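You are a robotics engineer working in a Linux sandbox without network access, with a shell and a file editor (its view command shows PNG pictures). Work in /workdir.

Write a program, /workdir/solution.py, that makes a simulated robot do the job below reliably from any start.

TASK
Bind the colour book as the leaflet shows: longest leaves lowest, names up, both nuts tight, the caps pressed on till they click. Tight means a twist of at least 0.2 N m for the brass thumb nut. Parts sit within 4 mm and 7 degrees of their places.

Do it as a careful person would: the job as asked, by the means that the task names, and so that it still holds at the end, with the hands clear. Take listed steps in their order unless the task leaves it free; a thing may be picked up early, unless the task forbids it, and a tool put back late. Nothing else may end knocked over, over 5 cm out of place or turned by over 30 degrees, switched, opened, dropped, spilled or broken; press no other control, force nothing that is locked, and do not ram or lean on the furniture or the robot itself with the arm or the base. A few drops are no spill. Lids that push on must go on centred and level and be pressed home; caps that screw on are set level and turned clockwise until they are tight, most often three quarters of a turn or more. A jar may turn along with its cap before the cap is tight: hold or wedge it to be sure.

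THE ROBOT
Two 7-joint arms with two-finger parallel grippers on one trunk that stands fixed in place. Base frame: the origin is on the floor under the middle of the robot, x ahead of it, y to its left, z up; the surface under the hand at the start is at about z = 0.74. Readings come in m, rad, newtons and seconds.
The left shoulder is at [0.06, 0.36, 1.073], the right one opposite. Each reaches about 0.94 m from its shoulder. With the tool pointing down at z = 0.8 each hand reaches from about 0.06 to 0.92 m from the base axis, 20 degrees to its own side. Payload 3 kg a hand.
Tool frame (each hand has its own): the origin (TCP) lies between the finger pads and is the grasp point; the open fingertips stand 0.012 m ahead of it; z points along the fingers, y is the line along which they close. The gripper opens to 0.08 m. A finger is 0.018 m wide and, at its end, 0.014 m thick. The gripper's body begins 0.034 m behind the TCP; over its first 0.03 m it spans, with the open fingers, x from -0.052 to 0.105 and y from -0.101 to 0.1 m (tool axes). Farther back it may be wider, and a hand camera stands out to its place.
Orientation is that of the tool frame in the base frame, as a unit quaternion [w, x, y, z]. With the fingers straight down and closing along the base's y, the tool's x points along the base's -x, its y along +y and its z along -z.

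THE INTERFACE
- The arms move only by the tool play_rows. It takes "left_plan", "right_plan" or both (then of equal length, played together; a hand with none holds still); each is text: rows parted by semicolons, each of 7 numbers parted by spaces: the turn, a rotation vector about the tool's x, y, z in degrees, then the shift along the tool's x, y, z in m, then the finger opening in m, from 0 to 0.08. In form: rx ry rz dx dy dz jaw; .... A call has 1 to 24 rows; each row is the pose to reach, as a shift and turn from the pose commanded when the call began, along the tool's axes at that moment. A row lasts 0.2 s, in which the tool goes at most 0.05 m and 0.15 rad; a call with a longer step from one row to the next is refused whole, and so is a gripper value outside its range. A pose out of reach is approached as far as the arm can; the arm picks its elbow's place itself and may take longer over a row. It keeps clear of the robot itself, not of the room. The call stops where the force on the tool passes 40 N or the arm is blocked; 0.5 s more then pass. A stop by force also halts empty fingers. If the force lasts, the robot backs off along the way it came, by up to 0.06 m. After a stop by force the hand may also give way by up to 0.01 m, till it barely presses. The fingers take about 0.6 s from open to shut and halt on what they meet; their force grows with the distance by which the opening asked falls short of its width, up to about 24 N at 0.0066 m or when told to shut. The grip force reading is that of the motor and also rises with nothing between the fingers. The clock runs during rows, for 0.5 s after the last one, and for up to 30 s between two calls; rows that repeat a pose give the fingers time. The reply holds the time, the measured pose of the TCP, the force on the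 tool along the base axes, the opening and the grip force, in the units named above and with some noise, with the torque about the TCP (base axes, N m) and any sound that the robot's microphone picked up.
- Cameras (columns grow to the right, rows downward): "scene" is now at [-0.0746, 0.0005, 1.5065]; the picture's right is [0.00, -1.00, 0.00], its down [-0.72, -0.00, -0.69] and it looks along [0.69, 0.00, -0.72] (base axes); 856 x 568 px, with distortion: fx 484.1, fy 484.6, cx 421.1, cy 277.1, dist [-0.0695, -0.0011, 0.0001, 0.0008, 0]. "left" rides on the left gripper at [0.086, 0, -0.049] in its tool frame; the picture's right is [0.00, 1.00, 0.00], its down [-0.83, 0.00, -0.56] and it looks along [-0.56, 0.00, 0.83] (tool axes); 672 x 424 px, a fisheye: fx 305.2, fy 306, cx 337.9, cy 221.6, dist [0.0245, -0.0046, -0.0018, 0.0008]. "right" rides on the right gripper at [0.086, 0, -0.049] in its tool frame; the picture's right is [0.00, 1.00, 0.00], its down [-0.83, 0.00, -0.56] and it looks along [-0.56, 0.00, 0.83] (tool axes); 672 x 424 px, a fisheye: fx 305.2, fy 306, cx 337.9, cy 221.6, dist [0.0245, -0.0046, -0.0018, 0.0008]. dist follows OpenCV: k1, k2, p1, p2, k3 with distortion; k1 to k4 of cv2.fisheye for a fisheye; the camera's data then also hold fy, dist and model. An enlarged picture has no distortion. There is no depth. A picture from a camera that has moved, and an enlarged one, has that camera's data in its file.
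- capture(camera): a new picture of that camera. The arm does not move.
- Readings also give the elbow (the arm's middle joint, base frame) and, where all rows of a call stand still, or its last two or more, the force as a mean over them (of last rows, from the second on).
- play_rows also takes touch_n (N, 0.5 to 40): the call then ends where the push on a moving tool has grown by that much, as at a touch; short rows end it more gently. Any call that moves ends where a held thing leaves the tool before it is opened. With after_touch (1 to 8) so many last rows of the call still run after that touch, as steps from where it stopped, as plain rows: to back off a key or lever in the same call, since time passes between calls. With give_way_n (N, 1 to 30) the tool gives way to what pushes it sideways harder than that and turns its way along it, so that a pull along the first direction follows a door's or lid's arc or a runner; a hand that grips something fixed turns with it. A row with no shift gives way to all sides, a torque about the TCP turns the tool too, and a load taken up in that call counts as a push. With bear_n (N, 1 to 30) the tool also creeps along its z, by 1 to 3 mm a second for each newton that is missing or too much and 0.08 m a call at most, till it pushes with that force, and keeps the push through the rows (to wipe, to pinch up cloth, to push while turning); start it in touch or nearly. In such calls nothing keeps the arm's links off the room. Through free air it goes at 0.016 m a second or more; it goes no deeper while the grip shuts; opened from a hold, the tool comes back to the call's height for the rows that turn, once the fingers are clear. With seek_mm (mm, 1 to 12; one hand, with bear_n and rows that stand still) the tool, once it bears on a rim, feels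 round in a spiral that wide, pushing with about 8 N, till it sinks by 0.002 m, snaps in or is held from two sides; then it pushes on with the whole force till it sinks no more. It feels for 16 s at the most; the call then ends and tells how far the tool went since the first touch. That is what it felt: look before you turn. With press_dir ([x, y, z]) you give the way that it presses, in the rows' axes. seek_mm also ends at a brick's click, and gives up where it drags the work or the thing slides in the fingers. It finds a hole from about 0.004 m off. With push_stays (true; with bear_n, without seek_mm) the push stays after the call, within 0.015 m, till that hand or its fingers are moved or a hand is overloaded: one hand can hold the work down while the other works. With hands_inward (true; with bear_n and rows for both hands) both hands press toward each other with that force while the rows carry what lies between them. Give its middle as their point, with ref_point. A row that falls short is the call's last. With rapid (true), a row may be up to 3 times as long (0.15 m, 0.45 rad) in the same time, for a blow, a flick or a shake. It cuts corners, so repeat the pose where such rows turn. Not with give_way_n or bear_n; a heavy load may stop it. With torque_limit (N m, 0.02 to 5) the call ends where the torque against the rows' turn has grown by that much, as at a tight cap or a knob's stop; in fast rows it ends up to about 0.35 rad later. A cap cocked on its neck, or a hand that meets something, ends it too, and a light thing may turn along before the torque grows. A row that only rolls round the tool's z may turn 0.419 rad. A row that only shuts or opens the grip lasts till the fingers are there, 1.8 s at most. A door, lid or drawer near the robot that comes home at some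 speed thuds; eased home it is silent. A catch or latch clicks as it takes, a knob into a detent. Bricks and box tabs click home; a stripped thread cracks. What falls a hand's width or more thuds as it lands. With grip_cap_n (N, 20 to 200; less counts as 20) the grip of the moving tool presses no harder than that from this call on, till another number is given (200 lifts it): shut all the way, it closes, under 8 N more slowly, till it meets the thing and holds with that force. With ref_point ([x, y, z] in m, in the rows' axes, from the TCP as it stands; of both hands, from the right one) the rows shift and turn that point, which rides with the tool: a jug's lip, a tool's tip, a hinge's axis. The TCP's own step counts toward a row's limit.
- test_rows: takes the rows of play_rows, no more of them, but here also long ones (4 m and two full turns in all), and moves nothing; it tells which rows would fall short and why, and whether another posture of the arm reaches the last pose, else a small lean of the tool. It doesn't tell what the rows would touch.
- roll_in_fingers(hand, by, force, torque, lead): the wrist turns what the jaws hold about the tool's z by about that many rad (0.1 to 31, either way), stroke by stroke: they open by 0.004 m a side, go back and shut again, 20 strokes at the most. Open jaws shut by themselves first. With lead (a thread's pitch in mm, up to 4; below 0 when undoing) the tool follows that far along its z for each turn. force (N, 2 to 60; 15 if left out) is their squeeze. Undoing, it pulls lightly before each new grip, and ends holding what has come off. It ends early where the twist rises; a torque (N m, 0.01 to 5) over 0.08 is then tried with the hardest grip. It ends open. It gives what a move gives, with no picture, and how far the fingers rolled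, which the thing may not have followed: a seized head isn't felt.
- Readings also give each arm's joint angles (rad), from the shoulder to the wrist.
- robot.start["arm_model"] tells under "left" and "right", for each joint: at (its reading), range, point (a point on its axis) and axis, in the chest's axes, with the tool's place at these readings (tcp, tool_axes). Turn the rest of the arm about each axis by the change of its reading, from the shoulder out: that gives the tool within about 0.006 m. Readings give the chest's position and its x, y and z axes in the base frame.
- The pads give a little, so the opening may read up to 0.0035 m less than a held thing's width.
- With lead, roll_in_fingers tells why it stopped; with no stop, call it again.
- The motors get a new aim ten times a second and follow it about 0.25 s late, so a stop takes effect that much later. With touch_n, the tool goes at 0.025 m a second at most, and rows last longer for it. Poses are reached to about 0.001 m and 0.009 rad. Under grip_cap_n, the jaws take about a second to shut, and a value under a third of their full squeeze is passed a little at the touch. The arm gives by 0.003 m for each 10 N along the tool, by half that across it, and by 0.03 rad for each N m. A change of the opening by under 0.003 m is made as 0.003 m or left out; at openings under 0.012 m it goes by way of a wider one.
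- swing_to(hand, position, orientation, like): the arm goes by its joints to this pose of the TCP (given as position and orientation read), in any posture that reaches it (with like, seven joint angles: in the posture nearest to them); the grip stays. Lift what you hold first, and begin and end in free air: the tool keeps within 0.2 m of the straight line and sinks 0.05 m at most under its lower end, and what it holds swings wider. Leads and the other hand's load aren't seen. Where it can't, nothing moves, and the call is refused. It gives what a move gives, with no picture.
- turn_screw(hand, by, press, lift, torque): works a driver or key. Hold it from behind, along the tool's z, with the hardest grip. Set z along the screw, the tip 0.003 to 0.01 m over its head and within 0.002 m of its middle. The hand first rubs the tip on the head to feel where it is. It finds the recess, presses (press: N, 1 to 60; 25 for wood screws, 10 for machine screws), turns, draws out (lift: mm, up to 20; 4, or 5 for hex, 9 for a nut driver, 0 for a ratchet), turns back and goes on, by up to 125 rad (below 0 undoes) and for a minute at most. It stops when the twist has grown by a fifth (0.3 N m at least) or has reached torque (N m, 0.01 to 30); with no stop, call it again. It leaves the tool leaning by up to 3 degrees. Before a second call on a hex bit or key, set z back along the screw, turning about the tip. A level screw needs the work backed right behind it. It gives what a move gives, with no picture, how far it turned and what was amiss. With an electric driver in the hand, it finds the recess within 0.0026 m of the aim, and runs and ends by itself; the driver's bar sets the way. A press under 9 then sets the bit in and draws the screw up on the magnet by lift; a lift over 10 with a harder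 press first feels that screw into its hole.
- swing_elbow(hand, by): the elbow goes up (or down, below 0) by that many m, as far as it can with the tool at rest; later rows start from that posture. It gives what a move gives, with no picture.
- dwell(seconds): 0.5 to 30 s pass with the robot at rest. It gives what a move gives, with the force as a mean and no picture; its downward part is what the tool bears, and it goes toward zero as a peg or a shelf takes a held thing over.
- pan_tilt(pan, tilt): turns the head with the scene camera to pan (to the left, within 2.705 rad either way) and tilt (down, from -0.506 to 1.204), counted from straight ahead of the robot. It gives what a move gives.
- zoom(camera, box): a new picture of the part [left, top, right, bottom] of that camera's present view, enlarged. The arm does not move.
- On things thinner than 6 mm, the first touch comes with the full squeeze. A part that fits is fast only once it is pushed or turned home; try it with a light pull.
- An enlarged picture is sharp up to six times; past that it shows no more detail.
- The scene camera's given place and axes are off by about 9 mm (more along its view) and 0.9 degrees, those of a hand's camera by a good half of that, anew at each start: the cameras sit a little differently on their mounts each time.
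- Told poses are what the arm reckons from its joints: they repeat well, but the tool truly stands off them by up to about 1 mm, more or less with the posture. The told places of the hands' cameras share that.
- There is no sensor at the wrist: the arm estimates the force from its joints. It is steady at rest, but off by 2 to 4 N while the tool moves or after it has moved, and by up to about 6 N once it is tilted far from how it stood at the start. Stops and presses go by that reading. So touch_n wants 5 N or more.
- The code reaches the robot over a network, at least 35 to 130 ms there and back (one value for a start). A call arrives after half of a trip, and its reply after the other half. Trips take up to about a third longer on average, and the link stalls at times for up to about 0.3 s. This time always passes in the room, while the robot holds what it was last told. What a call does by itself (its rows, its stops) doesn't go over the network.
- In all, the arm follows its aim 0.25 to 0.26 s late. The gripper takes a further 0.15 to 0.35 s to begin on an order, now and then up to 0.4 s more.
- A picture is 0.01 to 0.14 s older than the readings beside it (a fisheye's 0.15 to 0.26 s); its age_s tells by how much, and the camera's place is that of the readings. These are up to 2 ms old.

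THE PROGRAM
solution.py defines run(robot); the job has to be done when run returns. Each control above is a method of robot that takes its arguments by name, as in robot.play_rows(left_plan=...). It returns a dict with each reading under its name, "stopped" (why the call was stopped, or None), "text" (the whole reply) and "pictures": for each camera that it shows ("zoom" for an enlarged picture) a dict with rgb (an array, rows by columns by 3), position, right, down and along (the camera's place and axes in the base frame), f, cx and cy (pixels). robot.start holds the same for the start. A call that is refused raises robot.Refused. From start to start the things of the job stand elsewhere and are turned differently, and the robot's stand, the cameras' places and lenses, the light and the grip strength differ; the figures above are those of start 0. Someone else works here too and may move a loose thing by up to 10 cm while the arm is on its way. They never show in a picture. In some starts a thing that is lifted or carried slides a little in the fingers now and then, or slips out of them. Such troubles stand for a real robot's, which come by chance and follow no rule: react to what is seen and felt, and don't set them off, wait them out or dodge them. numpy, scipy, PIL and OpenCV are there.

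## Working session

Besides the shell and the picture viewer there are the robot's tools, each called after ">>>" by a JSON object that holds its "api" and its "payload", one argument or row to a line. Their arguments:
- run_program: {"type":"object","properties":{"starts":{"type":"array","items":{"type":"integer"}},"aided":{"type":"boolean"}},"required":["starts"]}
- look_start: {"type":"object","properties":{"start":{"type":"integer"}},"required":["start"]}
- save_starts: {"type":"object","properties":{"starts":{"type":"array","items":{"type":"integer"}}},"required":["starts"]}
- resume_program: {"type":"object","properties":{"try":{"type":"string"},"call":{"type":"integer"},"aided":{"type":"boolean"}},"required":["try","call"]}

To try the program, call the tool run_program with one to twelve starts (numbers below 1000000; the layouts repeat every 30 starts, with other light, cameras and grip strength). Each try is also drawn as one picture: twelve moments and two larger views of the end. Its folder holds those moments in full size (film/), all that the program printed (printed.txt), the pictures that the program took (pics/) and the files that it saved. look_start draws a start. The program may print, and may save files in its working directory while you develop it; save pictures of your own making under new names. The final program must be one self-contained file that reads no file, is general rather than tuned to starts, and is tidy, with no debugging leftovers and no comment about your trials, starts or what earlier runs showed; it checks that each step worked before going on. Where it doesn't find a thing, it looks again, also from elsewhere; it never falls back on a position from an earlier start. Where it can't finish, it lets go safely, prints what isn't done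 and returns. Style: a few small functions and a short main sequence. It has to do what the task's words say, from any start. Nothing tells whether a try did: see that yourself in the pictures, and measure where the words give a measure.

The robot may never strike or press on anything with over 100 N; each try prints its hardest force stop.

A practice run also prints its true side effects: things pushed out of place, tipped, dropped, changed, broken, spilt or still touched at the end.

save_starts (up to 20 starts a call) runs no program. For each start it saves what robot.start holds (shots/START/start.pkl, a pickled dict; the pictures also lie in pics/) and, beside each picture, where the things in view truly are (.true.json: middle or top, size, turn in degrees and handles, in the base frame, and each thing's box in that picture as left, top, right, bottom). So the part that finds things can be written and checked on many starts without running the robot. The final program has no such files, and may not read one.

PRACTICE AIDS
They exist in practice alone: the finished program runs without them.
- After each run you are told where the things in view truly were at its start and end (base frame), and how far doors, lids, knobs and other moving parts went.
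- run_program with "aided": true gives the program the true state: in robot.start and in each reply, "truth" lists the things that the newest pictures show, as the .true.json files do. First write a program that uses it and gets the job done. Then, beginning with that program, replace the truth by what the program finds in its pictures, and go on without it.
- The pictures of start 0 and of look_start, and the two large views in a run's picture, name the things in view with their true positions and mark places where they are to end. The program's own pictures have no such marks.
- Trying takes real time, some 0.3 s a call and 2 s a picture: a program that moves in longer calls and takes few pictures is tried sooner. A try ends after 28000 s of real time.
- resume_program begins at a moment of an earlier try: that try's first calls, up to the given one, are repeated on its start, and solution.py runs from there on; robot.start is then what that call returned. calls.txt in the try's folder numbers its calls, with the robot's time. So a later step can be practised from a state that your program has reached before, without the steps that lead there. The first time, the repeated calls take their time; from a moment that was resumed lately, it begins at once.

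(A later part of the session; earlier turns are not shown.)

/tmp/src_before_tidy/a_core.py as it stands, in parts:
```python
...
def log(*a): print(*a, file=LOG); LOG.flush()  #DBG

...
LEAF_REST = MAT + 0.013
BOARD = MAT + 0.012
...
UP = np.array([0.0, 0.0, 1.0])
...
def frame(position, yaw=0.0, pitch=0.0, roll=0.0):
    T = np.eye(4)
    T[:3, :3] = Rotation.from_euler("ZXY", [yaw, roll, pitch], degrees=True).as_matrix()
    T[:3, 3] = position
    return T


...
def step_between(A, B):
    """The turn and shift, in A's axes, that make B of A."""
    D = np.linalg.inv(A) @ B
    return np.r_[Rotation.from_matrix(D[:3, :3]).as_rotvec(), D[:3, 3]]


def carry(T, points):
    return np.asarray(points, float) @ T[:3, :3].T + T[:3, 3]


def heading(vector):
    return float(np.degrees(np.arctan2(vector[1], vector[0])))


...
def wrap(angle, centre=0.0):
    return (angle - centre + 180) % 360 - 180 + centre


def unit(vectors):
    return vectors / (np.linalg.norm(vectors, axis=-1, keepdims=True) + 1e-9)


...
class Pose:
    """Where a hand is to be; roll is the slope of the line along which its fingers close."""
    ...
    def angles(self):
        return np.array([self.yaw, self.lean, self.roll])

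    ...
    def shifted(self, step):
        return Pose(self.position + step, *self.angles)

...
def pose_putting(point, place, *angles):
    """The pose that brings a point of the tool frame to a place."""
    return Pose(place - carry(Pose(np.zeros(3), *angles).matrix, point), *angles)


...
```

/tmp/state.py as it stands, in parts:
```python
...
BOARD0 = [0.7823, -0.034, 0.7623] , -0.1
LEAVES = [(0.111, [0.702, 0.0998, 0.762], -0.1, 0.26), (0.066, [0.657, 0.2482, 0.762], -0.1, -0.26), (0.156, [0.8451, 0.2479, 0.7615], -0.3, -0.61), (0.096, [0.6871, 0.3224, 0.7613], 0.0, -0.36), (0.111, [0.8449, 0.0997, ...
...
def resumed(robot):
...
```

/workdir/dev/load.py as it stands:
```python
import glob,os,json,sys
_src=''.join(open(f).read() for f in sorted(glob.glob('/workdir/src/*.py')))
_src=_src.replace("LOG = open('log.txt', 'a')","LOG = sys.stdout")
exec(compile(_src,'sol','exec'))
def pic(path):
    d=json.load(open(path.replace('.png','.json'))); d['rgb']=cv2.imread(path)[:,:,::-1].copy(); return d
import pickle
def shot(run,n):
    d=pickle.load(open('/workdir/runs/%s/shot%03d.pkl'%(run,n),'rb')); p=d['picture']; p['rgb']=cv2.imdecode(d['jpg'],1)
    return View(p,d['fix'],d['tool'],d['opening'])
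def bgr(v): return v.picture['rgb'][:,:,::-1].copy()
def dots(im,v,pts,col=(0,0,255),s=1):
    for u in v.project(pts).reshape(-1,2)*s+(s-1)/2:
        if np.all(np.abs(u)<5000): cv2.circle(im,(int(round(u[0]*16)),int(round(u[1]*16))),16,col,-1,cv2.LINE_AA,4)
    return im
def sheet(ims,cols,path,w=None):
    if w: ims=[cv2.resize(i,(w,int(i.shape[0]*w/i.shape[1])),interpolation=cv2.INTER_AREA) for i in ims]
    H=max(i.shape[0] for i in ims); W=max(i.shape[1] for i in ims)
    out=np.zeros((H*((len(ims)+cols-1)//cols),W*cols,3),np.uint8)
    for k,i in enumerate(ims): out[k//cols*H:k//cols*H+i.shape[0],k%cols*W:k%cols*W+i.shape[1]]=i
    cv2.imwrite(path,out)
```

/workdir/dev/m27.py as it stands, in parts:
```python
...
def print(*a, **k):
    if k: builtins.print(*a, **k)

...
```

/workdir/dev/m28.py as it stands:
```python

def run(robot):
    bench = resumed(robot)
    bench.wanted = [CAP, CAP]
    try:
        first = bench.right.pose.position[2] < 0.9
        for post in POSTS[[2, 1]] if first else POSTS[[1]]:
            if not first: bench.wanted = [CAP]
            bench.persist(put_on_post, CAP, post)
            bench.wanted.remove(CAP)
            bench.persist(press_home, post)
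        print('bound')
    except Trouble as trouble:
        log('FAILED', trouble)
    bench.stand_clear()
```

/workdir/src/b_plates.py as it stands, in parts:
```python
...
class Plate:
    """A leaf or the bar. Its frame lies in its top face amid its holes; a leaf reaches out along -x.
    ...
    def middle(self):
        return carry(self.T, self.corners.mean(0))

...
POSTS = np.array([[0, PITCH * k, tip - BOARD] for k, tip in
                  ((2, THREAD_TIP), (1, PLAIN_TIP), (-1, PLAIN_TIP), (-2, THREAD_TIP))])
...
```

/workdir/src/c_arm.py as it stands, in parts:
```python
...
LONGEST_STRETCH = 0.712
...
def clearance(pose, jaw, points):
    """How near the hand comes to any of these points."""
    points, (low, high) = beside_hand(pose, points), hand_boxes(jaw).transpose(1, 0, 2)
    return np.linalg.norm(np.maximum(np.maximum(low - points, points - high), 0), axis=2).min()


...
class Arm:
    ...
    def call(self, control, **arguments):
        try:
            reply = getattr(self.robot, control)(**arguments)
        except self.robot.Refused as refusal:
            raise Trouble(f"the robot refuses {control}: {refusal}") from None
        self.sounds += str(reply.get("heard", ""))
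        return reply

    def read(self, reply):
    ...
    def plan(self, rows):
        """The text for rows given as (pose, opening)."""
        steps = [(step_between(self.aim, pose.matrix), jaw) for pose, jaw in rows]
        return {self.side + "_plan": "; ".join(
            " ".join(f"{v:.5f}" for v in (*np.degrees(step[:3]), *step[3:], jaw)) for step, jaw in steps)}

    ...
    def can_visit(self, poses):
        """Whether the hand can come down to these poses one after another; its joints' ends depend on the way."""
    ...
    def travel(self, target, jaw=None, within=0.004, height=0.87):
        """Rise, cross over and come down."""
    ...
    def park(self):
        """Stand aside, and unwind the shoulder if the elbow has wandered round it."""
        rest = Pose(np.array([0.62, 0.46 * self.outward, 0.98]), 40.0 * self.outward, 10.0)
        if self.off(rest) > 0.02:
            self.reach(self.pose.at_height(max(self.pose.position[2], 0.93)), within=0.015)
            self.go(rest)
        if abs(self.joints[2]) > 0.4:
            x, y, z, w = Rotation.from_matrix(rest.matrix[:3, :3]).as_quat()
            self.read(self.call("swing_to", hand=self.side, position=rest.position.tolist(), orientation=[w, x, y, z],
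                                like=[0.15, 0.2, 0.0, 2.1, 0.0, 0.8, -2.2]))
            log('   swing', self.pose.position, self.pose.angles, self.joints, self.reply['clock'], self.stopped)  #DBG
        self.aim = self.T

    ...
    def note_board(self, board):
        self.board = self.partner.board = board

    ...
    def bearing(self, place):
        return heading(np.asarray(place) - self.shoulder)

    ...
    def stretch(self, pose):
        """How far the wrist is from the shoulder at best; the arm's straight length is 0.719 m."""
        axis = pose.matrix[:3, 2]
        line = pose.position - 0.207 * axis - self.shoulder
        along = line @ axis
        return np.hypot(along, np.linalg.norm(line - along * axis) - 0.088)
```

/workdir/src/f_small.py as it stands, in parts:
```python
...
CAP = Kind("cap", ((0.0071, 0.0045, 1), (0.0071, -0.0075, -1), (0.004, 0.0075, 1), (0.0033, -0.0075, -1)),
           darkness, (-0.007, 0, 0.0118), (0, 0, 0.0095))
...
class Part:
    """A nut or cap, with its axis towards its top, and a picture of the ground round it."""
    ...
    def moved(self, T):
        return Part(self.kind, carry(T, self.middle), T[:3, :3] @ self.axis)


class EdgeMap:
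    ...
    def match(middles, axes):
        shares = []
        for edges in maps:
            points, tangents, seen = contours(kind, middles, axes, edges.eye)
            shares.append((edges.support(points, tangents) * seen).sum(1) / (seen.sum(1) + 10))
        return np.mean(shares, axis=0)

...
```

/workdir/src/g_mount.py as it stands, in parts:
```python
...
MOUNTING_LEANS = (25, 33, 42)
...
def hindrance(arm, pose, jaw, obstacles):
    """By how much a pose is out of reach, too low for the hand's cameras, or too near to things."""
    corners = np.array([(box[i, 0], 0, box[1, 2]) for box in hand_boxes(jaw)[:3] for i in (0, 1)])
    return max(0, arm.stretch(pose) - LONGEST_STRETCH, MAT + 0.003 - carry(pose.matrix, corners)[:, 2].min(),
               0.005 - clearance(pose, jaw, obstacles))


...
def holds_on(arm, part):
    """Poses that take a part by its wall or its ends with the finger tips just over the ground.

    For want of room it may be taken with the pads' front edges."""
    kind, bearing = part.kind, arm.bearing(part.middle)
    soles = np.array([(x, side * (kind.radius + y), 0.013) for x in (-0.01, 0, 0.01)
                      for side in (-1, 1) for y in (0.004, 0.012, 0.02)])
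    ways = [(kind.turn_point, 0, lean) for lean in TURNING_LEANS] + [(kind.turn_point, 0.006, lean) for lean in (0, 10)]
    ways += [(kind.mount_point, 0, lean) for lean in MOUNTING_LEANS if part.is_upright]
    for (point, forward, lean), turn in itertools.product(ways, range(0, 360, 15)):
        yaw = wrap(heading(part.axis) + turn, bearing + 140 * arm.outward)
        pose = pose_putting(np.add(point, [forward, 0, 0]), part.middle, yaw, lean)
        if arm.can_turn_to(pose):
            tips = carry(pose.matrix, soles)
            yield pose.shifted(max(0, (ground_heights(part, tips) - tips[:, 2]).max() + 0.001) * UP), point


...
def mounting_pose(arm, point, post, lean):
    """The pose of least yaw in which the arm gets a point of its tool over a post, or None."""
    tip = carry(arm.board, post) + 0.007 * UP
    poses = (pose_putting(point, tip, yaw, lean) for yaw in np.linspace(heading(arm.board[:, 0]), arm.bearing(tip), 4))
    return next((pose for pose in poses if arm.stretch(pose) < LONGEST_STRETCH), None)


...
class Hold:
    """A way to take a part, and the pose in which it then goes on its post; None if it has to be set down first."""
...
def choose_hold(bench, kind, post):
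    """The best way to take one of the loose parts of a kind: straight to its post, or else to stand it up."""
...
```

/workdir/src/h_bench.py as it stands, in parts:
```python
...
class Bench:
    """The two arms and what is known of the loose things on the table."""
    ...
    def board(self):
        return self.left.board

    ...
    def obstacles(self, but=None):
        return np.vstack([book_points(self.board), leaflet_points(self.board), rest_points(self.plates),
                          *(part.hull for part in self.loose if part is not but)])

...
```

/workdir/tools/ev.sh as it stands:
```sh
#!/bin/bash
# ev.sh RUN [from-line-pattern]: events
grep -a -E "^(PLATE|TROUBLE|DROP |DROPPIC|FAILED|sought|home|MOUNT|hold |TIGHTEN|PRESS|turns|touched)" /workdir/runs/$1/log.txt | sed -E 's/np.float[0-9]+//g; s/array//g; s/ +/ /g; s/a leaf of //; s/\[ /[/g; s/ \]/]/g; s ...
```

>>> {"api": "resume_program", "payload": {
  "try": "064_start67",
  "call": 1003
}}

```text
start 67: the program ran to its end; ended at 1890 s after 172 calls; force stops 0; side effects: none; picture: runs/065_start67/film.png
truly, at the start (base frame, m): clay shade leaf middle [0.796, 0.322, 0.759], turned -90.0 degrees; sage shade leaf middle [0.653, 0.322, 0.759], turned -90.0 degrees; pine shade leaf middle [0.781, 0.248, 0.759], turned -90.0 degrees; mist shade leaf middle [0.638, 0.248, 0.759], turned -90.0 degrees; peach shade leaf middle [0.819, 0.174, 0.759], turned -90.0 degrees; brick shade leaf middle [0.676, 0.174, 0.759], turned -90.0 degrees; moss shade leaf middle [0.804, 0.1, 0.759], turned -90.0 degrees; amber shade leaf middle [0.661, 0.1, 0.759], turned -90.0 degrees; willow shade leaf middle [0.818, -0.16, 0.759], turned -90.0 degrees; ivy shade leaf middle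 [0.675, -0.16, 0.759], turned -90.0 degrees; rust shade leaf middle [0.781, -0.234, 0.759], turned -90.0 degrees; shell shade leaf middle [0.638, -0.234, 0.759], turned -90.0 degrees; fern shade leaf middle [0.796, -0.308, 0.759], turned -90.0 degrees; apricot shade leaf middle [0.653, -0.308, 0.759], turned -90.0 degrees; clamp bar middle [0.588, -0.03, 0.76], turned -90.0 degrees; brass thumb nut middle [0.766, -0.49, 0.747], turned 140.0 degrees
truly, at the end (base frame, m): clay shade leaf middle [0.733, -0.067, 0.773], turned -91.0 degrees; sage shade leaf middle [0.748, 0.005, 0.783], turned -90.0 degrees; pine shade leaf middle [0.718, 0.005, 0.763], turned -90.0 degrees; mist shade leaf middle [0.762, 0.005, 0.793], turned -90.0 degrees; peach shade leaf middle [0.754, -0.068, 0.788], turned -90.0 degrees; brick shade leaf middle [0.725, -0.067, 0.768], turned -91.0 degrees; moss shade leaf middle [0.741, 0.005, 0.778], turned -90.0 degrees; amber shade leaf middle [0.74, -0.067, 0.778], turned -90.0 degrees; willow shade leaf middle [0.756, 0.005, 0.788], turned -90.0 degrees; ivy shade leaf middle [0.726, 0.005, 0.768], turned -90.0 degrees; rust shade leaf middle [0.718, -0.066, 0.763], turned -91.0 degrees; shell shade leaf middle [0.762, -0.068, 0.793], turned -90.0 degrees; fern shade leaf middle [0.733, 0.005, 0.773], turned -90.0 degrees; apricot shade leaf middle [0.747, -0.067, 0.783], turned -91.0 degrees; clamp bar middle [0.781, -0.031, 0.799], turned -91.0 degrees; brass thumb nut middle [0.781, -0.079, 0.81], turned -179.0 degrees
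Trouble: a cap is not to be gripped.
bound
```

```bash
cd /workdir; tools/ev.sh 065_start67; n=$(grep -a -n "^hold" runs/065_start67/log.txt | head -1 | cut -d: -f1); sed -n "$n,$((n+10))p" runs/065_start67/log.txt | cut -c1-220;  n=$(grep -a -n "^hold" runs/065_start67/log.txt | sed -n 2p | cut -d: -f1); sed -n "$n,$((n+12))p" runs/065_start67/log.txt | cut -c1-220
```

```text
MOUNT cap [0. 0.024 0.054] None
hold left cap [0.761 -0.058 0.803] 92.5 2 [-5. 42. 0.] -0.1 [-0.007 0. 0.011]
TROUBLE a cap is not to be gripped
MOUNT cap [0. 0.024 0.054] [0.759 -0.057 0.760]
hold left cap [0.761 -0.058 0.803] 143.7 3 [-14. 42. 0.] -0.038 [-0.007 -0. 0.011]
PRESS right
hold left cap [ 0.7615 -0.0581  0.8037] 92.5 2 [-5. 42.  0.] -0.1 [-0.007   0.      0.0118]
    l 16 err [ 1.3  0.4 -0.3] -0.0 0.1 at [ 0.7601 -0.0575  0.8697] -5 42 0.4 f [1.3 1.1 1.7] w 0.0281 0.0 j [ 0.4  0.9  0.1  1.4 -1.2  0.4 -1.7] 1679.6   
    l 4 err [ 1.3  0.1 -0.1] -0.1 -0.0 at [ 0.7601 -0.0578  0.847 ] -5 42 -0.2 f [ 2.5  1.9 -0.1] w 0.0281 0.0 j [ 0.4  1.   0.1  1.4 -1.2  0.4 -1.7] 1680.9   
  shot 23
fit_part cap [ 0.7609 -0.0573  0.8037] tilt 1 to 74 score 0.70
    l 4 err [ 0.6  0.4 -0.3] -0.1 -0.0 at [ 0.7589 -0.0567  0.8348] -5 42 -0.2 f [1.  0.8 0.7] w 0.0281 0.1 j [ 0.5  1.   0.1  1.3 -1.2  0.3 -1.7] 1682.6   
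    l 5 err [ 0.7 -0.3  7.4] -0.2 0.1 at [ 0.759  -0.0574  0.8245] -5 42 -0.3 f [2.1 1.7 1.5] w 0.0281 0.2 j [ 0.5  1.   0.1  1.3 -1.2  0.3 -1.6] 1684.2 {'touch_n': 8} stopped in row 4 (left hand): the force on the tool 
TROUBLE a cap is not to be gripped
    l 2 err [0.  0.1 0. ] 0.0 0.0 at [ 0.759  -0.0573  0.8245] -5 42 -0.3 f [2.3 2.2 1.1] w 0.035 0.1 j [ 0.5  1.   0.1  1.3 -1.2  0.3 -1.6] 1685.6   
    l 6 err [-0.3 -0.2 -0.7] 0.6 -0.1 at [ 0.7587 -0.0575  0.9293] -4 42 0.2 f [ 1.7  0.5 -1. ] w 0.035 0.0 j [ 0.4  0.8  0.2  1.4 -1.1  0.4 -1.8] 1687.4   
    l 16 err [-2.  -0.6  1.9] 0.1 0.2 at [0.618  0.4594 0.9819] 40 10 0.2 f [ 0.8  0.1 -0.7] w 0.035 0.1 j [-0.3  0.1  0.2  2.2 -0.2  0.7 -2.5] 1691.2   
hold left cap [ 0.7614 -0.0584  0.8038] 143.7 3 [-14.  42.   0.] -0.038604788067319505 [-0.007  -0.      0.0118]
    l 16 err [0.4 0.  0.4] 0.1 0.1 at [ 0.7592 -0.0577  0.8704] -14 42 -0.2 f [1.1 1.5 0.6] w 0.0281 0.0 j [ 0.4  0.9  0.1  1.4 -1.2  0.2 -1.9] 1832.4   
    l 4 err [-0.   0.1 -0.1] 0.1 0.1 at [ 0.7588 -0.0576  0.8472] -14 42 -0.2 f [0.8 1.4 0.6] w 0.0281 0.0 j [ 0.4  1.   0.1  1.4 -1.2  0.2 -1.8] 1833.8   
  shot 51
fit_part cap [ 0.7611 -0.0576  0.8038] tilt 3 to 161 score 0.71
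    l 4 err [0.2 0.4 0.6] 0.1 0.1 at [ 0.7587 -0.0566  0.8359] -14 42 -0.2 f [0.8 0.2 1. ] w 0.0281 0.2 j [ 0.4  1.   0.1  1.4 -1.2  0.2 -1.8] 1835.5   
    l 5 err [-0.4 -0.   0.6] 0.1 0.1 at [ 0.7581 -0.057   0.8179] -14 42 -0.2 f [0.7 0.2 1.5] w 0.0281 0.0 j [ 0.4  1.   0.   1.3 -1.2  0.2 -1.8] 1837.2 {'touch_n': 8}  
    l 2 err [-0.4 -0.1  0.7] 0.1 0.0 at [ 0.7581 -0.0571  0.818 ] -14 42 0.3 f [ 1.1 -0.1  1.1] w 0.0133 20.9 j [ 0.4  1.   0.   1.3 -1.2  0.2 -1.8] 1838.6   
    l 4 err [0.  0.1 0.4] 0.1 0.0 at [ 0.7585 -0.0569  0.8477] -14 42 0.3 f [1.5 0.9 0.4] w 0.0133 20.9 j [ 0.4  1.   0.1  1.4 -1.2  0.2 -1.8] 1840.0   
skim 0.0154 0.6264
    l 4 err [0.  0.  0.1] 0.1 0.0 at [ 0.7585 -0.0569  0.8475] -14 42 0.3 f [1.5 1.  0.4] w 0.0133 21.0 j [ 0.4  1.   0.1  1.4 -1.2  0.2 -1.8] 1841.4   
    l 5 err [0.2 0.3 0.7] 0.1 -0.1 at [ 0.749  -0.0566  0.8481] 0 42 -0.0 f [ 1.9  2.  -1.8] w 0.0133 21.0 j [ 0.5  0.9  0.   1.4 -1.2  0.4 -1.6] 1843.1   
    l 5 err [ 0.  -0.  -0.3] 0.1 -0.1 at [ 0.7528 -0.0095  0.8502] 0 42 -0.1 f [ 1.8  1.2 -1. ] w 0.0133 21.0 j [ 0.5  0.9 -0.   1.5 -1.2  0.3 -1.6] 1844.7   
```

```bash
cd /workdir && cat > /tmp/h.py <<'E'
exec(open('/workdir/dev/load.py').read())
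class R: pass
r=R(); r.start=pickle.load(open('/workdir/shots/3/start.pkl','rb'))
b=Bench(r); board=frame([.7816,-.0333,BOARD],-.5); b.left.note_board(board)
b.plates=[Plate(.156,frame([.84,.25,LEAF_REST]),rest=frame([.84,.25,LEAF_REST]))]
v=shot('065_start67',23)
part=Part(CAP,np.array([.7615,-.0581,.8037]),unit(np.array([.01,.01,1.])),v)
b.loose=[part]
obs=b.obstacles(but=part)
out=[]
for arm in b.arms:
  for pose,point in holds_on(arm,part):
    held=part.moved(np.linalg.inv(pose.matrix))
    out.append((round(hindrance(arm,pose,.0282,obs),4),arm.side,pose.angles.round(),held.middle.round(4),round(clearance(pose,.0282,obs),4)))
for o in sorted(out,key=lambda o:o[0])[:14]: print(o)
E
python3 /tmp/h.py
```

```text
(np.float64(0.001), 'right', array([0., 0., 0.]), array([0.006 , 0.    , 0.0095]), np.float64(0.004))
(np.float64(0.0015), 'left', array([-0., 10.,  0.]), array([0.006 , 0.    , 0.0095]), np.float64(0.0035))
(np.float64(0.0015), 'right', array([ 0., 10.,  0.]), array([ 0.006 , -0.    ,  0.0095]), np.float64(0.0035))
(np.float64(0.0037), 'left', array([-15.,  42.,   0.]), array([-0.007 , -0.    ,  0.0118]), np.float64(0.0013))
(np.float64(0.0037), 'right', array([-15.,  42.,   0.]), array([-0.007 ,  0.    ,  0.0118]), np.float64(0.0013))
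(np.float64(0.0039), 'left', array([-15.,  33.,   0.]), array([-0.007 , -0.    ,  0.0118]), np.float64(0.0011))
(np.float64(0.0039), 'right', array([-15.,  33.,   0.]), array([-0.007 ,  0.    ,  0.0118]), np.float64(0.0011))
(np.float64(0.0042), 'left', array([-0., 47.,  0.]), array([-0.0015,  0.    ,  0.0109]), np.float64(0.0008))
(np.float64(0.0042), 'right', array([ 0., 47.,  0.]), array([-0.0015,  0.    ,  0.0109]), np.float64(0.0008))
(np.float64(0.0045), 'left', array([-15.,  47.,   0.]), array([-0.0015,  0.    ,  0.0109]), np.float64(0.0005))
(np.float64(0.0045), 'left', array([-15.,  25.,   0.]), array([-0.007 ,  0.    ,  0.0118]), np.float64(0.0005))
(np.float64(0.0045), 'right', array([-15.,  47.,   0.]), array([-0.0015, -0.    ,  0.0109]), np.float64(0.0005))
(np.float64(0.0045), 'right', array([-15.,  25.,   0.]), array([-0.007 ,  0.    ,  0.0118]), np.float64(0.0005))
(np.float64(0.0046), 'left', array([-15.,  42.,   0.]), array([-0.0011, -0.    ,  0.0108]), np.float64(0.0004))
```

```bash
cd /workdir && python3 - <<'E'
def sub(p,old,new):
    s=open(p).read(); assert s.count(old)==1,(p,old); open(p,'w').write(s.replace(old,new))
sub('src/g_mount.py','''    kind, bearing = part.kind, arm.bearing(part.middle)
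''','''    kind, bearing = part.kind, arm.bearing(part.middle)
    square = heading(arm.board[:, 0] if abs(part.axis[2]) > 0.99 else part.axis)
''')
sub('src/g_mount.py','''wrap(heading(part.axis) + turn, bearing''','''wrap(square + turn, bearing''')
E
tools/res.sh 064_start67 dev/m28.py
```

```text
(no output)
```

>>> {"api": "resume_program", "payload": {
  "try": "064_start67",
  "call": 1003
}}

```text
start 67: the program ran to its end; ended at 1715 s after 87 calls; force stops 0; side effects: none; picture: runs/066_start67/film.png
truly, at the start (base frame, m): clay shade leaf middle [0.796, 0.322, 0.759], turned -90.0 degrees; sage shade leaf middle [0.653, 0.322, 0.759], turned -90.0 degrees; pine shade leaf middle [0.781, 0.248, 0.759], turned -90.0 degrees; mist shade leaf middle [0.638, 0.248, 0.759], turned -90.0 degrees; peach shade leaf middle [0.819, 0.174, 0.759], turned -90.0 degrees; brick shade leaf middle [0.676, 0.174, 0.759], turned -90.0 degrees; moss shade leaf middle [0.804, 0.1, 0.759], turned -90.0 degrees; amber shade leaf middle [0.661, 0.1, 0.759], turned -90.0 degrees; willow shade leaf middle [0.818, -0.16, 0.759], turned -90.0 degrees; ivy shade leaf middle [0.675, -0.16, 0.759], turned -90.0 degrees; rust shade leaf middle [0.781, -0.234, 0.759], turned -90.0 degrees; shell shade leaf middle [0.638, -0.234, 0.759], turned -90.0 degrees; fern shade leaf middle [0.796, -0.308, 0.759], turned -90.0 degrees; apricot shade leaf middle [0.653, -0.308, 0.759], turned -90.0 degrees; clamp bar middle [0.588, -0.03, 0.76], turned -90.0 degrees; brass thumb nut middle [0.766, -0.49, 0.747], turned 140.0 degrees
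truly, at the end (base frame, m): clay shade leaf middle [0.733, -0.067, 0.773], turned -90.0 degrees; sage shade leaf middle [0.748, 0.005, 0.783], turned -90.0 degrees; pine shade leaf middle [0.718, 0.005, 0.763], turned -90.0 degrees; mist shade leaf middle [0.762, 0.005, 0.793], turned -90.0 degrees; peach shade leaf middle [0.755, -0.068, 0.788], turned -90.0 degrees; brick shade leaf middle [0.725, -0.067, 0.768], turned -91.0 degrees; moss shade leaf middle [0.741, 0.005, 0.778], turned -90.0 degrees; amber shade leaf middle [0.74, -0.067, 0.778], turned -90.0 degrees; willow shade leaf middle [0.756, 0.005, 0.788], turned -90.0 degrees; ivy shade leaf middle [0.726, 0.005, 0.768], turned -90.0 degrees; rust shade leaf middle [0.718, -0.067, 0.763], turned -91.0 degrees; shell shade leaf middle [0.762, -0.068, 0.793], turned -90.0 degrees; fern shade leaf middle [0.733, 0.005, 0.773], turned -90.0 degrees; apricot shade leaf middle [0.747, -0.067, 0.783], turned -91.0 degrees; clamp bar middle [0.782, -0.031, 0.799], turned -91.0 degrees; brass thumb nut middle [0.782, -0.079, 0.81], turned -179.0 degrees
bound
```

```bash
cd /workdir; tools/ev.sh 066_start67; n=$(grep -a -n "^hold" runs/066_start67/log.txt | head -1 | cut -d: -f1); sed -n "$n,$((n+16))p" runs/066_start67/log.txt | cut -c1-200
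```

```text
MOUNT cap [0. 0.024 0.054] None
hold left cap [0.761 -0.058 0.804] 91.8 2 [-15. 42. 0.] -0.1 [-0.007 0. 0.011]
PRESS right
hold left cap [ 0.7612 -0.058   0.8041] 91.8 2 [-15.  42.   0.] -0.1 [-0.007   0.      0.0118]
    l 16 err [ 0.8  0.7 -1.8] -0.1 0.2 at [ 0.7594 -0.0566  0.8682] -15 42 0.3 f [1.4 2.3 0.4] w 0.0281 0.1 j [ 0.4  0.9  0.1  1.4 -1.2  0.2 -1.9] 1660.8   
    l 4 err [ 0.5  0.2 -0.5] -0.1 0.2 at [ 0.7591 -0.0571  0.8471] -15 42 0.3 f [ 2.2 -0.8  2.2] w 0.0281 0.0 j [ 0.4  1.   0.1  1.4 -1.2  0.2 -1.9] 1662.2   
  shot 20
fit_part cap [ 0.7611 -0.0571  0.8041] tilt 2 to 170 score 0.71
    l 4 err [ 0.9  0.4 -0.5] -0.1 0.2 at [ 0.7594 -0.056   0.8351] -15 42 0.3 f [1.3 1.2 0.9] w 0.0281 0.1 j [ 0.4  1.   0.1  1.4 -1.2  0.2 -1.8] 1663.9   
    l 5 err [1.  0.2 3.7] -0.1 0.1 at [ 0.7595 -0.0562  0.8213] -15 42 -0.2 f [-0.9  2.9  7.5] w 0.0276 0.0 j [ 0.4  1.   0.1  1.3 -1.2  0.2 -1.8] 1665.6 {'touch_n': 8}  
    l 2 err [ 0.  -1.1  2.5] 0.3 0.3 at [ 0.7585 -0.0575  0.8201] -15 42 -0.3 f [-0.5  1.5  4.1] w 0.0131 21.5 j [ 0.4  1.   0.1  1.3 -1.2  0.2 -1.8] 1667.0   
    l 4 err [ 0.4  0.6 -0.6] 0.4 0.1 at [ 0.7589 -0.0558  0.847 ] -15 42 -0.1 f [1.4 1.  1.2] w 0.0131 21.3 j [ 0.4  1.   0.1  1.4 -1.2  0.2 -1.8] 1668.3   
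skim 0.0158 0.6267
    l 4 err [ 0.4  0.4 -0.4] 0.3 0.1 at [ 0.759  -0.0558  0.847 ] -15 42 -0.1 f [1.4 1.  1.1] w 0.0131 20.7 j [ 0.4  1.   0.1  1.4 -1.2  0.2 -1.8] 1669.7   
    l 5 err [ 0.4  0.2 -0.5] -0.1 0.1 at [ 0.7503 -0.0556  0.8469] 0 42 0.3 f [ 1.7 -0.8 -0.5] w 0.0131 21.0 j [ 0.5  0.9  0.   1.4 -1.2  0.4 -1.6] 1671.3   
    l 5 err [-0.2 -0.  -0.4] -0.2 -0.1 at [ 0.7538 -0.01    0.8519] 0 42 -0.2 f [ 1.5 -0.2  1.7] w 0.0131 21.2 j [ 0.5  0.9 -0.   1.5 -1.2  0.3 -1.6] 1672.8   
  shot 21
fit_part cap [ 0.7563 -0.0099  0.8359] tilt 0 to -16 score 0.43
contrast 0.96
fit_board [ 0.7803 -0.0317  0.7618] -0.12 96 1.0
```

```bash
cd /workdir && cat > /tmp/h.py <<'E'
exec(open('/workdir/dev/load.py').read())
exec(open('/tmp/state.py').read())
class R: pass
r=R(); r.start=pickle.load(open('/workdir/shots/3/start.pkl','rb'))
b=Bench(r); board=frame(*BOARD0); print(BOARD0); b.left.note_board(board)
b.plates=sorted([Plate(l, frame(p, h), r, rest=frame(p, h)) for l, p, h, r in LEAVES], key=lambda plate: (plate.is_bar, -plate.length, plate.redness))
v=shot('066_start67',19)
part=Part(CAP,np.array([.7612,-.058,.8041]),unit(np.array([.02,.02,1.])),v)
b.loose=[part]
n=[0]
def f(h):
    n[0]+=1; print(round(h.cost,1),h.arm.side,h.pose.angles.round(),carry(np.linalg.inv(h.pose.matrix),h.part.middle),hindrance(h.arm,h.pose,.0282,b.obstacles(but=part)).round(4)); return n[0]>8
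Hold.is_in_reach=f
choose_hold(b,CAP,POSTS[1])
E
python3 /tmp/h.py
```

```text
([0.7823, -0.034, 0.7623], -0.1)
62.3 right [-0.  0.  0.] [0.006  0.     0.0095] 0.0007
85.3 right [-15.  42.   0.] [-0.007  -0.      0.0118] 0.0039
85.5 left [-15.  42.   0.] [-0.007  -0.      0.0118] 0.0039
90.8 right [-15.  33.   0.] [-0.007  -0.      0.0118] 0.0042
90.9 left [-15.  33.   0.] [-0.007   0.      0.0118] 0.0042
113.8 left [-0. 10.  0.] [0.006  0.     0.0095] 0.0033
113.9 right [-0. 10.  0.] [0.006  0.     0.0095] 0.0033
115.0 left [-0. 30.  0.] [-0.0002  0.      0.0098] 0.0038
115.1 right [-0. 30.  0.] [-0.0002  0.      0.0098] 0.0038
hold right cap [ 0.7612 -0.058   0.8041] 115.1 8 [-0. 30.  0.] None [-0.0002  0.      0.0098]
```

```bash
cd /workdir && cat > dev/m29.py <<'E'

def run(robot):
    bench = resumed(robot)
    arm = bench.right
    def tell(*poses):
        t = arm.call("test_rows", **arm.plan([(pose, arm.jaw) for pose in poses]))["text"]
        log(t[:700]); return "would fall short" not in t
    arm.can_reach = tell
    P = Pose(np.array([0.755, -0.058, 0.8136]), 0, 0)
    arm.can_visit([P])
    arm.can_visit([Pose(np.array([0.7585, -0.058, 0.8176]), -15, 42)])
    pick = pose_putting(CAP.mount_point, [0.5825, -0.4456, 0.7482], -51, 42)
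    arm.can_visit([pick])
    arm.can_visit([pick, mounting_pose(arm, CAP.mount_point, POSTS[2], 42)])
    pick = pose_putting(CAP.mount_point, [0.5825, -0.4456, 0.7482], -51, 25)
    arm.can_visit([pick, mounting_pose(arm, CAP.mount_point, POSTS[2], 25)])
    arm.travel(Pose(np.array([0.7189, -0.0367, 0.8925]), -217, -15))
    arm.can_visit([P])
    arm.can_visit([pick, mounting_pose(arm, CAP.mount_point, POSTS[2], 25)])
    arm.travel(P.shifted(0.03 * UP))
E
tools/res.sh 064_start67 dev/m29.py
```

```text
(no output)
```

>>> {"api": "resume_program", "payload": {
  "try": "064_start67",
  "call": 1003
}}

```text
start 67: the program ran to its end; ended at 1586 s after 15 calls; force stops 0; side effects: none; picture: runs/067_start67/film.png
truly, at the start (base frame, m): clay shade leaf middle [0.796, 0.322, 0.759], turned -90.0 degrees; sage shade leaf middle [0.653, 0.322, 0.759], turned -90.0 degrees; pine shade leaf middle [0.781, 0.248, 0.759], turned -90.0 degrees; mist shade leaf middle [0.638, 0.248, 0.759], turned -90.0 degrees; peach shade leaf middle [0.819, 0.174, 0.759], turned -90.0 degrees; brick shade leaf middle [0.676, 0.174, 0.759], turned -90.0 degrees; moss shade leaf middle [0.804, 0.1, 0.759], turned -90.0 degrees; amber shade leaf middle [0.661, 0.1, 0.759], turned -90.0 degrees; willow shade leaf middle [0.818, -0.16, 0.759], turned -90.0 degrees; ivy shade leaf middle [0.675, -0.16, 0.759], turned -90.0 degrees; rust shade leaf middle [0.781, -0.234, 0.759], turned -90.0 degrees; shell shade leaf middle [0.638, -0.234, 0.759], turned -90.0 degrees; fern shade leaf middle [0.796, -0.308, 0.759], turned -90.0 degrees; apricot shade leaf middle [0.653, -0.308, 0.759], turned -90.0 degrees; clamp bar middle [0.588, -0.03, 0.76],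 turned -90.0 degrees; brass thumb nut middle [0.766, -0.49, 0.747], turned 140.0 degrees
truly, at the end (base frame, m): clay shade leaf middle [0.733, -0.067, 0.773], turned -91.0 degrees; sage shade leaf middle [0.748, 0.005, 0.783], turned -90.0 degrees; pine shade leaf middle [0.718, 0.005, 0.763], turned -90.0 degrees; mist shade leaf middle [0.762, 0.005, 0.793], turned -90.0 degrees; peach shade leaf middle [0.754, -0.068, 0.788], turned -90.0 degrees; brick shade leaf middle [0.725, -0.067, 0.768], turned -91.0 degrees; moss shade leaf middle [0.741, 0.005, 0.778], turned -90.0 degrees; amber shade leaf middle [0.74, -0.067, 0.778], turned -90.0 degrees; willow shade leaf middle [0.756, 0.005, 0.788], turned -90.0 degrees; ivy shade leaf middle [0.726, 0.005, 0.768], turned -90.0 degrees; rust shade leaf middle [0.718, -0.066, 0.763], turned -91.0 degrees; shell shade leaf middle [0.762, -0.068, 0.793], turned -90.0 degrees; fern shade leaf middle [0.733, 0.005, 0.773], turned -90.0 degrees; apricot shade leaf middle [0.747, -0.067, 0.783], turned -91.0 degrees; clamp bar middle [0.781, -0.031, 0.799], turned -91.0 degrees; brass thumb nut middle [0.781, -0.079, 0.81], turned -179.0 degrees
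```

```bash
cd /workdir && cut -c1-420 runs/067_start67/log.txt
```

```text
every row is in reach
every row is in reach
every row is in reach
every row is in reach
every row is in reach
    r 15 err [ 1.5 -0.5 -0.2] -0.2 -0.0 at [ 0.6709 -0.2487  0.9361] -129 -3 0.4 f [-0.2 -0.4 -2.6] w 0.0 16.8 j [ 0.   0.4  0.2  2.  -0.   0.8 -0.7] 1572.4   
    r 15 err [ 2.8 -0.9 -0.4] -0.1 -0.1 at [ 0.7217 -0.0376  0.8921] -217 -15 0.2 f [-0.4 -1.8  0.4] w 0.0 16.3 j [ 0.7  0.7 -0.2  1.5 -0.1  0.8  1.2] 1576.0   
right hand would fall short: row 3, 4, 5 (row 3: joint 7 at its end (1 is at the shoulder); short by 0.004 m and 1.065 rad; another posture of the arm reaches the last pose)
right hand would fall short: row 6, 7, 8, 9, 10 (row 6: joint 7 at its end (1 is at the shoulder); short by 0.018 m and 0.855 rad; another posture of the arm reaches the last pose)
    r 18 err [ 1.9 -0.8 -0.5] -0.3 -0.2 at [ 0.7393 -0.0483  0.8807] -109 -8 0.4 f [-0.6 -1.9 -1.8] w 0.0 16.3 j [ 0.2  0.8  0.3  1.4 -0.2  0.9 -0.7] 1580.2   
    r 18 err [ 1.7 -1.2 -0.7] -0.5 0.2 at [ 0.7567 -0.0592  0.8693] 0 0 0.0 f [-0.1 -0.5 -1. ] w 0.0 16.8 j [ 0.   1.   0.6  1.2 -0.5  1.1 -2.5] 1584.4   
    r 4 err [ 1.7 -0.5 -0.2] 0.0 0.1 at [ 0.7567 -0.0585  0.8434] 0 0 0.0 f [ 0.6 -0.9 -1.4] w 0.0 16.5 j [ 0.   1.   0.6  1.2 -0.6  1.1 -2.5] 1585.7   
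```

```bash
cd /workdir && python3 - <<'E'
import re,glob,collections,numpy as np
C=collections.Counter()
for f in sorted(glob.glob('runs/06[1-4]_*/log.txt')):
    stage=''; seen=set()
    for l in open(f,errors='replace'):
        if re.match(r'(PLATE|MOUNT|TIGHTEN|PRESS|home|set down)',l): stage=l.split()[0]
        m=re.match(r'    ([lr]) \d+ err.* at \[(.*?)\] (\S+) (\S+) \S+ f .* j \[(.*?)\]',l)
        if m:
            j=np.array(m[5].split(),float)
            if abs(j[4])>=1.5:
                C[(stage,m[1],round(abs(j[4])*5)/5)]+=1
                if abs(j[4])>=1.8 and (stage,m[4]) not in seen:
                    seen.add((stage,m[4])); print(f[5:16],stage,m[1],m[2],m[3],m[4],j)
print(sorted(C.items()))
E
```

```text
062_start41 MOUNT r  0.5181 -0.1996  0.8451 19 30 [ 0.   0.3  0.2  2.3 -2.6 -0.  -0.7]
063_start39 MOUNT r  0.6654 -0.3915  0.8695 -32 42 [ 0.7  0.6 -0.9  2.1 -1.8 -0.1 -0.7]
063_start39 MOUNT r  0.6456 -0.4198  0.9509 -36 29 [ 0.6  0.6 -0.8  1.7 -2.9 -0.6  0.4]
063_start45 MOUNT r  0.4775 -0.2808  0.835  11 30 [-0.2  0.2  0.3  2.5 -2.9  0.1 -0.4]
064_start35 PLATE l 0.6193 0.0571 0.8047 0 40 [ 1.1  0.8 -0.7  1.9 -1.8 -0.  -0.6]
064_start48 MOUNT r  0.5524 -0.0436  0.8278 33 30 [ 0.4  0.5  0.   2.1 -1.9 -0.1 -1.4]
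064_start67 MOUNT r  0.5806 -0.4431  0.7919 -51 42 [ 0.5  0.6 -0.6  2.3 -1.9  0.3 -0.4]
064_start67 MOUNT r  0.5982 -0.4498  0.9523 -46 28 [ 0.7  0.6 -1.   1.8 -2.8 -0.6  0.5]
064_start67 MOUNT r  0.4701 -0.2371  0.8322 16 30 [-0.   0.2  0.3  2.5 -2.9  0.1 -0.4]
064_start75 MOUNT r  0.4827 -0.2839  0.8316 10 30 [-0.2  0.3  0.3  2.4 -2.8  0.1 -0.4]
[(('MOUNT', 'l', 1.6), 5), (('MOUNT', 'r', 1.6), 5), (('MOUNT', 'r', 1.8), 1), (('MOUNT', 'r', 2.0), 12), (('MOUNT', 'r', 2.2), 3), (('MOUNT', 'r', 2.4), 13), (('MOUNT', 'r', 2.6), 2), (('MOUNT', 'r', 2.8), 9), (('PLATE', 'l', 1.8), 1), (('set', 'r', 1.6), 4)]
```

```bash
cd /workdir && python3 - <<'E'
def sub(p,old,new):
    s=open(p).read(); assert s.count(old)==1,(p,old); open(p,'w').write(s.replace(old,new))
sub('src/c_arm.py','''        """The text for rows given as (pose, opening)."""
        steps = [(step_between(self.aim, pose.matrix), jaw) for pose, jaw in rows]
''','''        """The text for rows given as (pose, opening); their turns are counted on past half a turn."""
        steps = [(step_between(self.aim, pose.matrix), jaw) for pose, jaw in rows]
        for (before, _), (step, _) in zip(steps, steps[1:]):
            if np.linalg.norm(step[:3] - before[:3]) > np.pi:
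                step[:3] -= 2 * np.pi * unit(step[:3])
''')
sub('src/c_arm.py','''"""Stand aside, and unwind the shoulder if the elbow has wandered round it."""''','''"""Stand aside, and unwind the arm if the elbow has wandered round the shoulder or the wrist has flipped."""''')
sub('src/c_arm.py','''        if abs(self.joints[2]) > 0.4:''','''        if abs(self.joints[2]) > 0.4 or abs(self.joints[4]) > 1.5:''')
sub('src/g_mount.py','''    """The pose of least yaw in which the arm gets a point of its tool over a post, or None."""
''','''    """The pose of least yaw in which the arm gets a point of its tool over a post, or None.

    At the greatest lean the wrist may flip on the way and run against its joints' ends."""
''')
sub('src/g_mount.py','''if arm.stretch(pose) < LONGEST_STRETCH), None)
''','''if lean < MOUNTING_LEANS[-1] and arm.stretch(pose) < LONGEST_STRETCH), None)
''')
E
tools/res.sh 064_start67 dev/m29.py
```

```text
(no output)
```

>>> {"api": "resume_program", "payload": {
  "try": "064_start67",
  "call": 1003
}}

```text
start 67: the program crashed; ended at 1569 s after 6 calls; force stops 0; side effects: none; picture: runs/068_start67/film.png
truly, at the start (base frame, m): clay shade leaf middle [0.796, 0.322, 0.759], turned -90.0 degrees; sage shade leaf middle [0.653, 0.322, 0.759], turned -90.0 degrees; pine shade leaf middle [0.781, 0.248, 0.759], turned -90.0 degrees; mist shade leaf middle [0.638, 0.248, 0.759], turned -90.0 degrees; peach shade leaf middle [0.819, 0.174, 0.759], turned -90.0 degrees; brick shade leaf middle [0.676, 0.174, 0.759], turned -90.0 degrees; moss shade leaf middle [0.804, 0.1, 0.759], turned -90.0 degrees; amber shade leaf middle [0.661, 0.1, 0.759], turned -90.0 degrees; willow shade leaf middle [0.818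, -0.16, 0.759], turned -90.0 degrees; ivy shade leaf middle [0.675, -0.16, 0.759], turned -90.0 degrees; rust shade leaf middle [0.781, -0.234, 0.759], turned -90.0 degrees; shell shade leaf middle [0.638, -0.234, 0.759], turned -90.0 degrees; fern shade leaf middle [0.796, -0.308, 0.759], turned -90.0 degrees; apricot shade leaf middle [0.653, -0.308, 0.759], turned -90.0 degrees; clamp bar middle [0.588, -0.03, 0.76], turned -90.0 degrees; brass thumb nut middle [0.766, -0.49, 0.747], turned 140.0 degrees
truly, at the end (base frame, m): clay shade leaf middle [0.733, -0.067, 0.773], turned -91.0 degrees; sage shade leaf middle [0.748, 0.005, 0.783], turned -90.0 degrees; pine shade leaf middle [0.718, 0.005, 0.763], turned -90.0 degrees; mist shade leaf middle [0.762, 0.005, 0.793], turned -90.0 degrees; peach shade leaf middle [0.754, -0.068, 0.788], turned -90.0 degrees; brick shade leaf middle [0.725, -0.067, 0.768], turned -91.0 degrees; moss shade leaf middle [0.741, 0.005, 0.778], turned -90.0 degrees; amber shade leaf middle [0.74, -0.067, 0.778], turned -90.0 degrees; willow shade leaf middle [0.756, 0.005, 0.788], turned -90.0 degrees; ivy shade leaf middle [0.726, 0.005, 0.768], turned -90.0 degrees; rust shade leaf middle [0.718, -0.066, 0.763], turned -91.0 degrees; shell shade leaf middle [0.762, -0.068, 0.793], turned -90.0 degrees; fern shade leaf middle [0.733, 0.005, 0.773], turned -90.0 degrees; apricot shade leaf middle [0.747, -0.067, 0.783], turned -91.0 degrees; clamp bar middle [0.781, -0.031, 0.799], turned -91.0 degrees; brass thumb nut middle [0.781, -0.079, 0.81], turned -179.0 degrees
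Traceback (most recent call last):
  File "solution.py", line 1919, in run
    arm.can_visit([pick, mounting_pose(arm, CAP.mount_point, POSTS[2], 42)])
    ~~~~~~~~~~~~~^^^^^^^^^^^^^^^^^^^^^^^^^^^^^^^^^^^^^^^^^^^^^^^^^^^^^^^^^^^
  File "solution.py", line 622, in can_visit
    above = pose.at_height(0.87)
            ^^^^^^^^^^^^^^
AttributeError: 'NoneType' object has no attribute 'at_height'
```

```bash
cd /workdir && cut -c1-220 runs/068_start67/log.txt; tools/res.sh 064_start67 dev/m28.py
```

```text
every row is in reach
every row is in reach
every row is in reach
```

>>> {"api": "resume_program", "payload": {
  "try": "064_start67",
  "call": 1003
}}

```text
start 67: the program ran to its end; ended at 1745 s after 101 calls; force stops 0; side effects: none; picture: runs/069_start67/film.png
truly, at the start (base frame, m): clay shade leaf middle [0.796, 0.322, 0.759], turned -90.0 degrees; sage shade leaf middle [0.653, 0.322, 0.759], turned -90.0 degrees; pine shade leaf middle [0.781, 0.248, 0.759], turned -90.0 degrees; mist shade leaf middle [0.638, 0.248, 0.759], turned -90.0 degrees; peach shade leaf middle [0.819, 0.174, 0.759], turned -90.0 degrees; brick shade leaf middle [0.676, 0.174, 0.759], turned -90.0 degrees; moss shade leaf middle [0.804, 0.1, 0.759], turned -90.0 degrees; amber shade leaf middle [0.661, 0.1, 0.759], turned -90.0 degrees; willow shade leaf middle [0.818, -0.16, 0.759], turned -90.0 degrees; ivy shade leaf middle [0.675, -0.16, 0.759], turned -90.0 degrees; rust shade leaf middle [0.781, -0.234, 0.759], turned -90.0 degrees; shell shade leaf middle [0.638, -0.234, 0.759], turned -90.0 degrees; fern shade leaf middle [0.796, -0.308, 0.759], turned -90.0 degrees; apricot shade leaf middle [0.653, -0.308, 0.759], turned -90.0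 degrees; clamp bar middle [0.588, -0.03, 0.76], turned -90.0 degrees; brass thumb nut middle [0.766, -0.49, 0.747], turned 140.0 degrees
truly, at the end (base frame, m): clay shade leaf middle [0.733, -0.067, 0.773], turned -91.0 degrees; sage shade leaf middle [0.748, 0.005, 0.783], turned -90.0 degrees; pine shade leaf middle [0.718, 0.005, 0.763], turned -90.0 degrees; mist shade leaf middle [0.762, 0.005, 0.793], turned -90.0 degrees; peach shade leaf middle [0.754, -0.068, 0.788], turned -90.0 degrees; brick shade leaf middle [0.725, -0.067, 0.768], turned -91.0 degrees; moss shade leaf middle [0.741, 0.005, 0.778], turned -90.0 degrees; amber shade leaf middle [0.74, -0.067, 0.778], turned -90.0 degrees; willow shade leaf middle [0.756, 0.005, 0.788], turned -90.0 degrees; ivy shade leaf middle [0.726, 0.005, 0.768], turned -90.0 degrees; rust shade leaf middle [0.718, -0.066, 0.763], turned -91.0 degrees; shell shade leaf middle [0.762, -0.068, 0.793], turned -90.0 degrees; fern shade leaf middle [0.733, 0.005, 0.773], turned -90.0 degrees; apricot shade leaf middle [0.747, -0.067, 0.783], turned -91.0 degrees; clamp bar middle [0.781, -0.031, 0.799], turned -91.0 degrees; brass thumb nut middle [0.781, -0.079, 0.81], turned -179.0 degrees
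bound
```

```bash
cd /workdir; tools/ev.sh 069_start67; n=$(grep -a -n "^hold" runs/069_start67/log.txt | head -1 | cut -d: -f1); sed -n "$n,$((n+16))p" runs/069_start67/log.txt | cut -c1-200
```

```text
MOUNT cap [0. 0.024 0.054] None
hold right cap [0.761 -0.058 0.804] 63.4 0 [-0. 0. 0.] None [0.006 0. 0.009]
hold right cap [0.666 -0.161 0.757] 3.4 0 [-105. 25. 0.] -0.1 [-0.007 0. 0.011]
PRESS right
hold right cap [ 0.7611 -0.0584  0.8044] 63.4 0 [-0.  0.  0.] None [0.006  0.     0.0095]
    r 18 err [-0.   0.  -0.1] -0.3 0.2 at [ 0.7368 -0.049   0.8819] -109 -7 0.0 f [ 0.  -0.1 -1.6] w 0.0281 0.0 j [ 0.4  0.8 -0.   1.4  0.1  0.9 -0.9] 1653.0   
    r 18 err [0.2 0.3 0.5] -0.1 -0.1 at [ 0.7553 -0.0581  0.8705] 0 0 -0.0 f [-1.6 -1.5 -0.2] w 0.0281 0.1 j [ 0.2  0.9  0.2  1.2 -0.2  1.  -2.6] 1657.2   
    r 4 err [0.1 0.4 0. ] -0.1 -0.1 at [ 0.7552 -0.058   0.8439] 0 0 -0.0 f [-2.4  0.8 -0.9] w 0.0281 0.1 j [ 0.2  1.   0.2  1.2 -0.2  1.  -2.6] 1658.6   
  shot 20
fit_part cap [ 0.762  -0.0575  0.8044] tilt 7 to -129 score 0.62
    r 4 err [-0.2 -0.4  0.2] -0.2 -0.1 at [ 0.7558 -0.0579  0.8321] 0 0 -0.0 f [-2.4 -0.4 -1.9] w 0.0281 0.1 j [ 0.3  1.   0.2  1.2 -0.2  1.  -2.6] 1660.3   
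    r 5 err [-0.3  0.1  0.1] -0.2 -0.1 at [ 0.7557 -0.0574  0.814 ] 0 0 -0.0 f [-1.1 -1.8 -1.2] w 0.0281 0.0 j [ 0.3  1.   0.2  1.2 -0.2  1.  -2.6] 1662.0 {'touch_n': 8}  
    r 2 err [-0.4  0.1  0.1] -0.2 -0.1 at [ 0.7556 -0.0574  0.814 ] 0 0 -0.0 f [-1.2 -1.8 -1.1] w 0.0133 21.0 j [ 0.3  1.   0.2  1.2 -0.2  1.  -2.6] 1663.4   
    r 4 err [-0.5  0.2  0. ] -0.2 -0.2 at [ 0.7555 -0.0573  0.8439] 0 0 -0.0 f [ 0.2 -0.6 -3.8] w 0.0133 20.3 j [ 0.2  1.   0.2  1.2 -0.2  1.  -2.6] 1664.8   
set down [ 0.6658 -0.1616  0.7485] [-71.8677   0.       0.    ] 0
    r 4 err [ 0.3 -0.2 -0.1] -0.0 0.1 at [ 0.7558 -0.0575  0.8699] 0 0 -0.0 f [ 0.6 -0.7 -2.1] w 0.0133 20.8 j [ 0.2  0.9  0.3  1.2 -0.2  1.  -2.6] 1666.1   
    r 13 err [ 0.1  0.3 -0.1] 0.3 -0.0 at [ 0.6639 -0.1552  0.8699] -72 0 0.0 f [-1.  -1.2 -2.1] w 0.0133 21.1 j [ 0.3  0.5  0.   1.9 -0.   0.7 -1.6] 1669.3   
    r 6 err [ 0.3 -0.3 -0.5] 0.3 -0.0 at [ 0.6641 -0.1558  0.7781] -72 0 0.0 f [-0.2 -0.8 -1.9] w 0.0133 20.8 j [ 0.3  0.7  0.   1.8 -0.   0.6 -1.5] 1671.1   
    r 7 err [ 0.4 -0.4  0.7] 0.3 0.0 at [ 0.6642 -0.1559  0.7673] -72 0 0.2 f [-0.3  1.1  1.3] w 0.0133 20.7 j [ 0.3  0.7  0.   1.8 -0.   0.6 -1.5] 1673.0 {'touch_n': 7}  
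    r 2 err [ 0.3 -0.5 -0.2] -0.3 0.0 at [ 0.6641 -0.156   0.7664] -72 0 0.2 f [-0.9 -0.9 -1.2] w 0.0253 0.1 j [ 0.3  0.7  0.   1.8 -0.   0.6 -1.5] 1674.2   
    r 4 err [ 0.2 -0.3 -0.1] -0.3 -0.0 at [ 0.664  -0.1558  0.7965] -72 0 0.0 f [ 1.9 -0.5 -0.7] w 0.0253 0.0 j [ 0.3  0.7  0.   1.9 -0.   0.6 -1.5] 1675.6   
```

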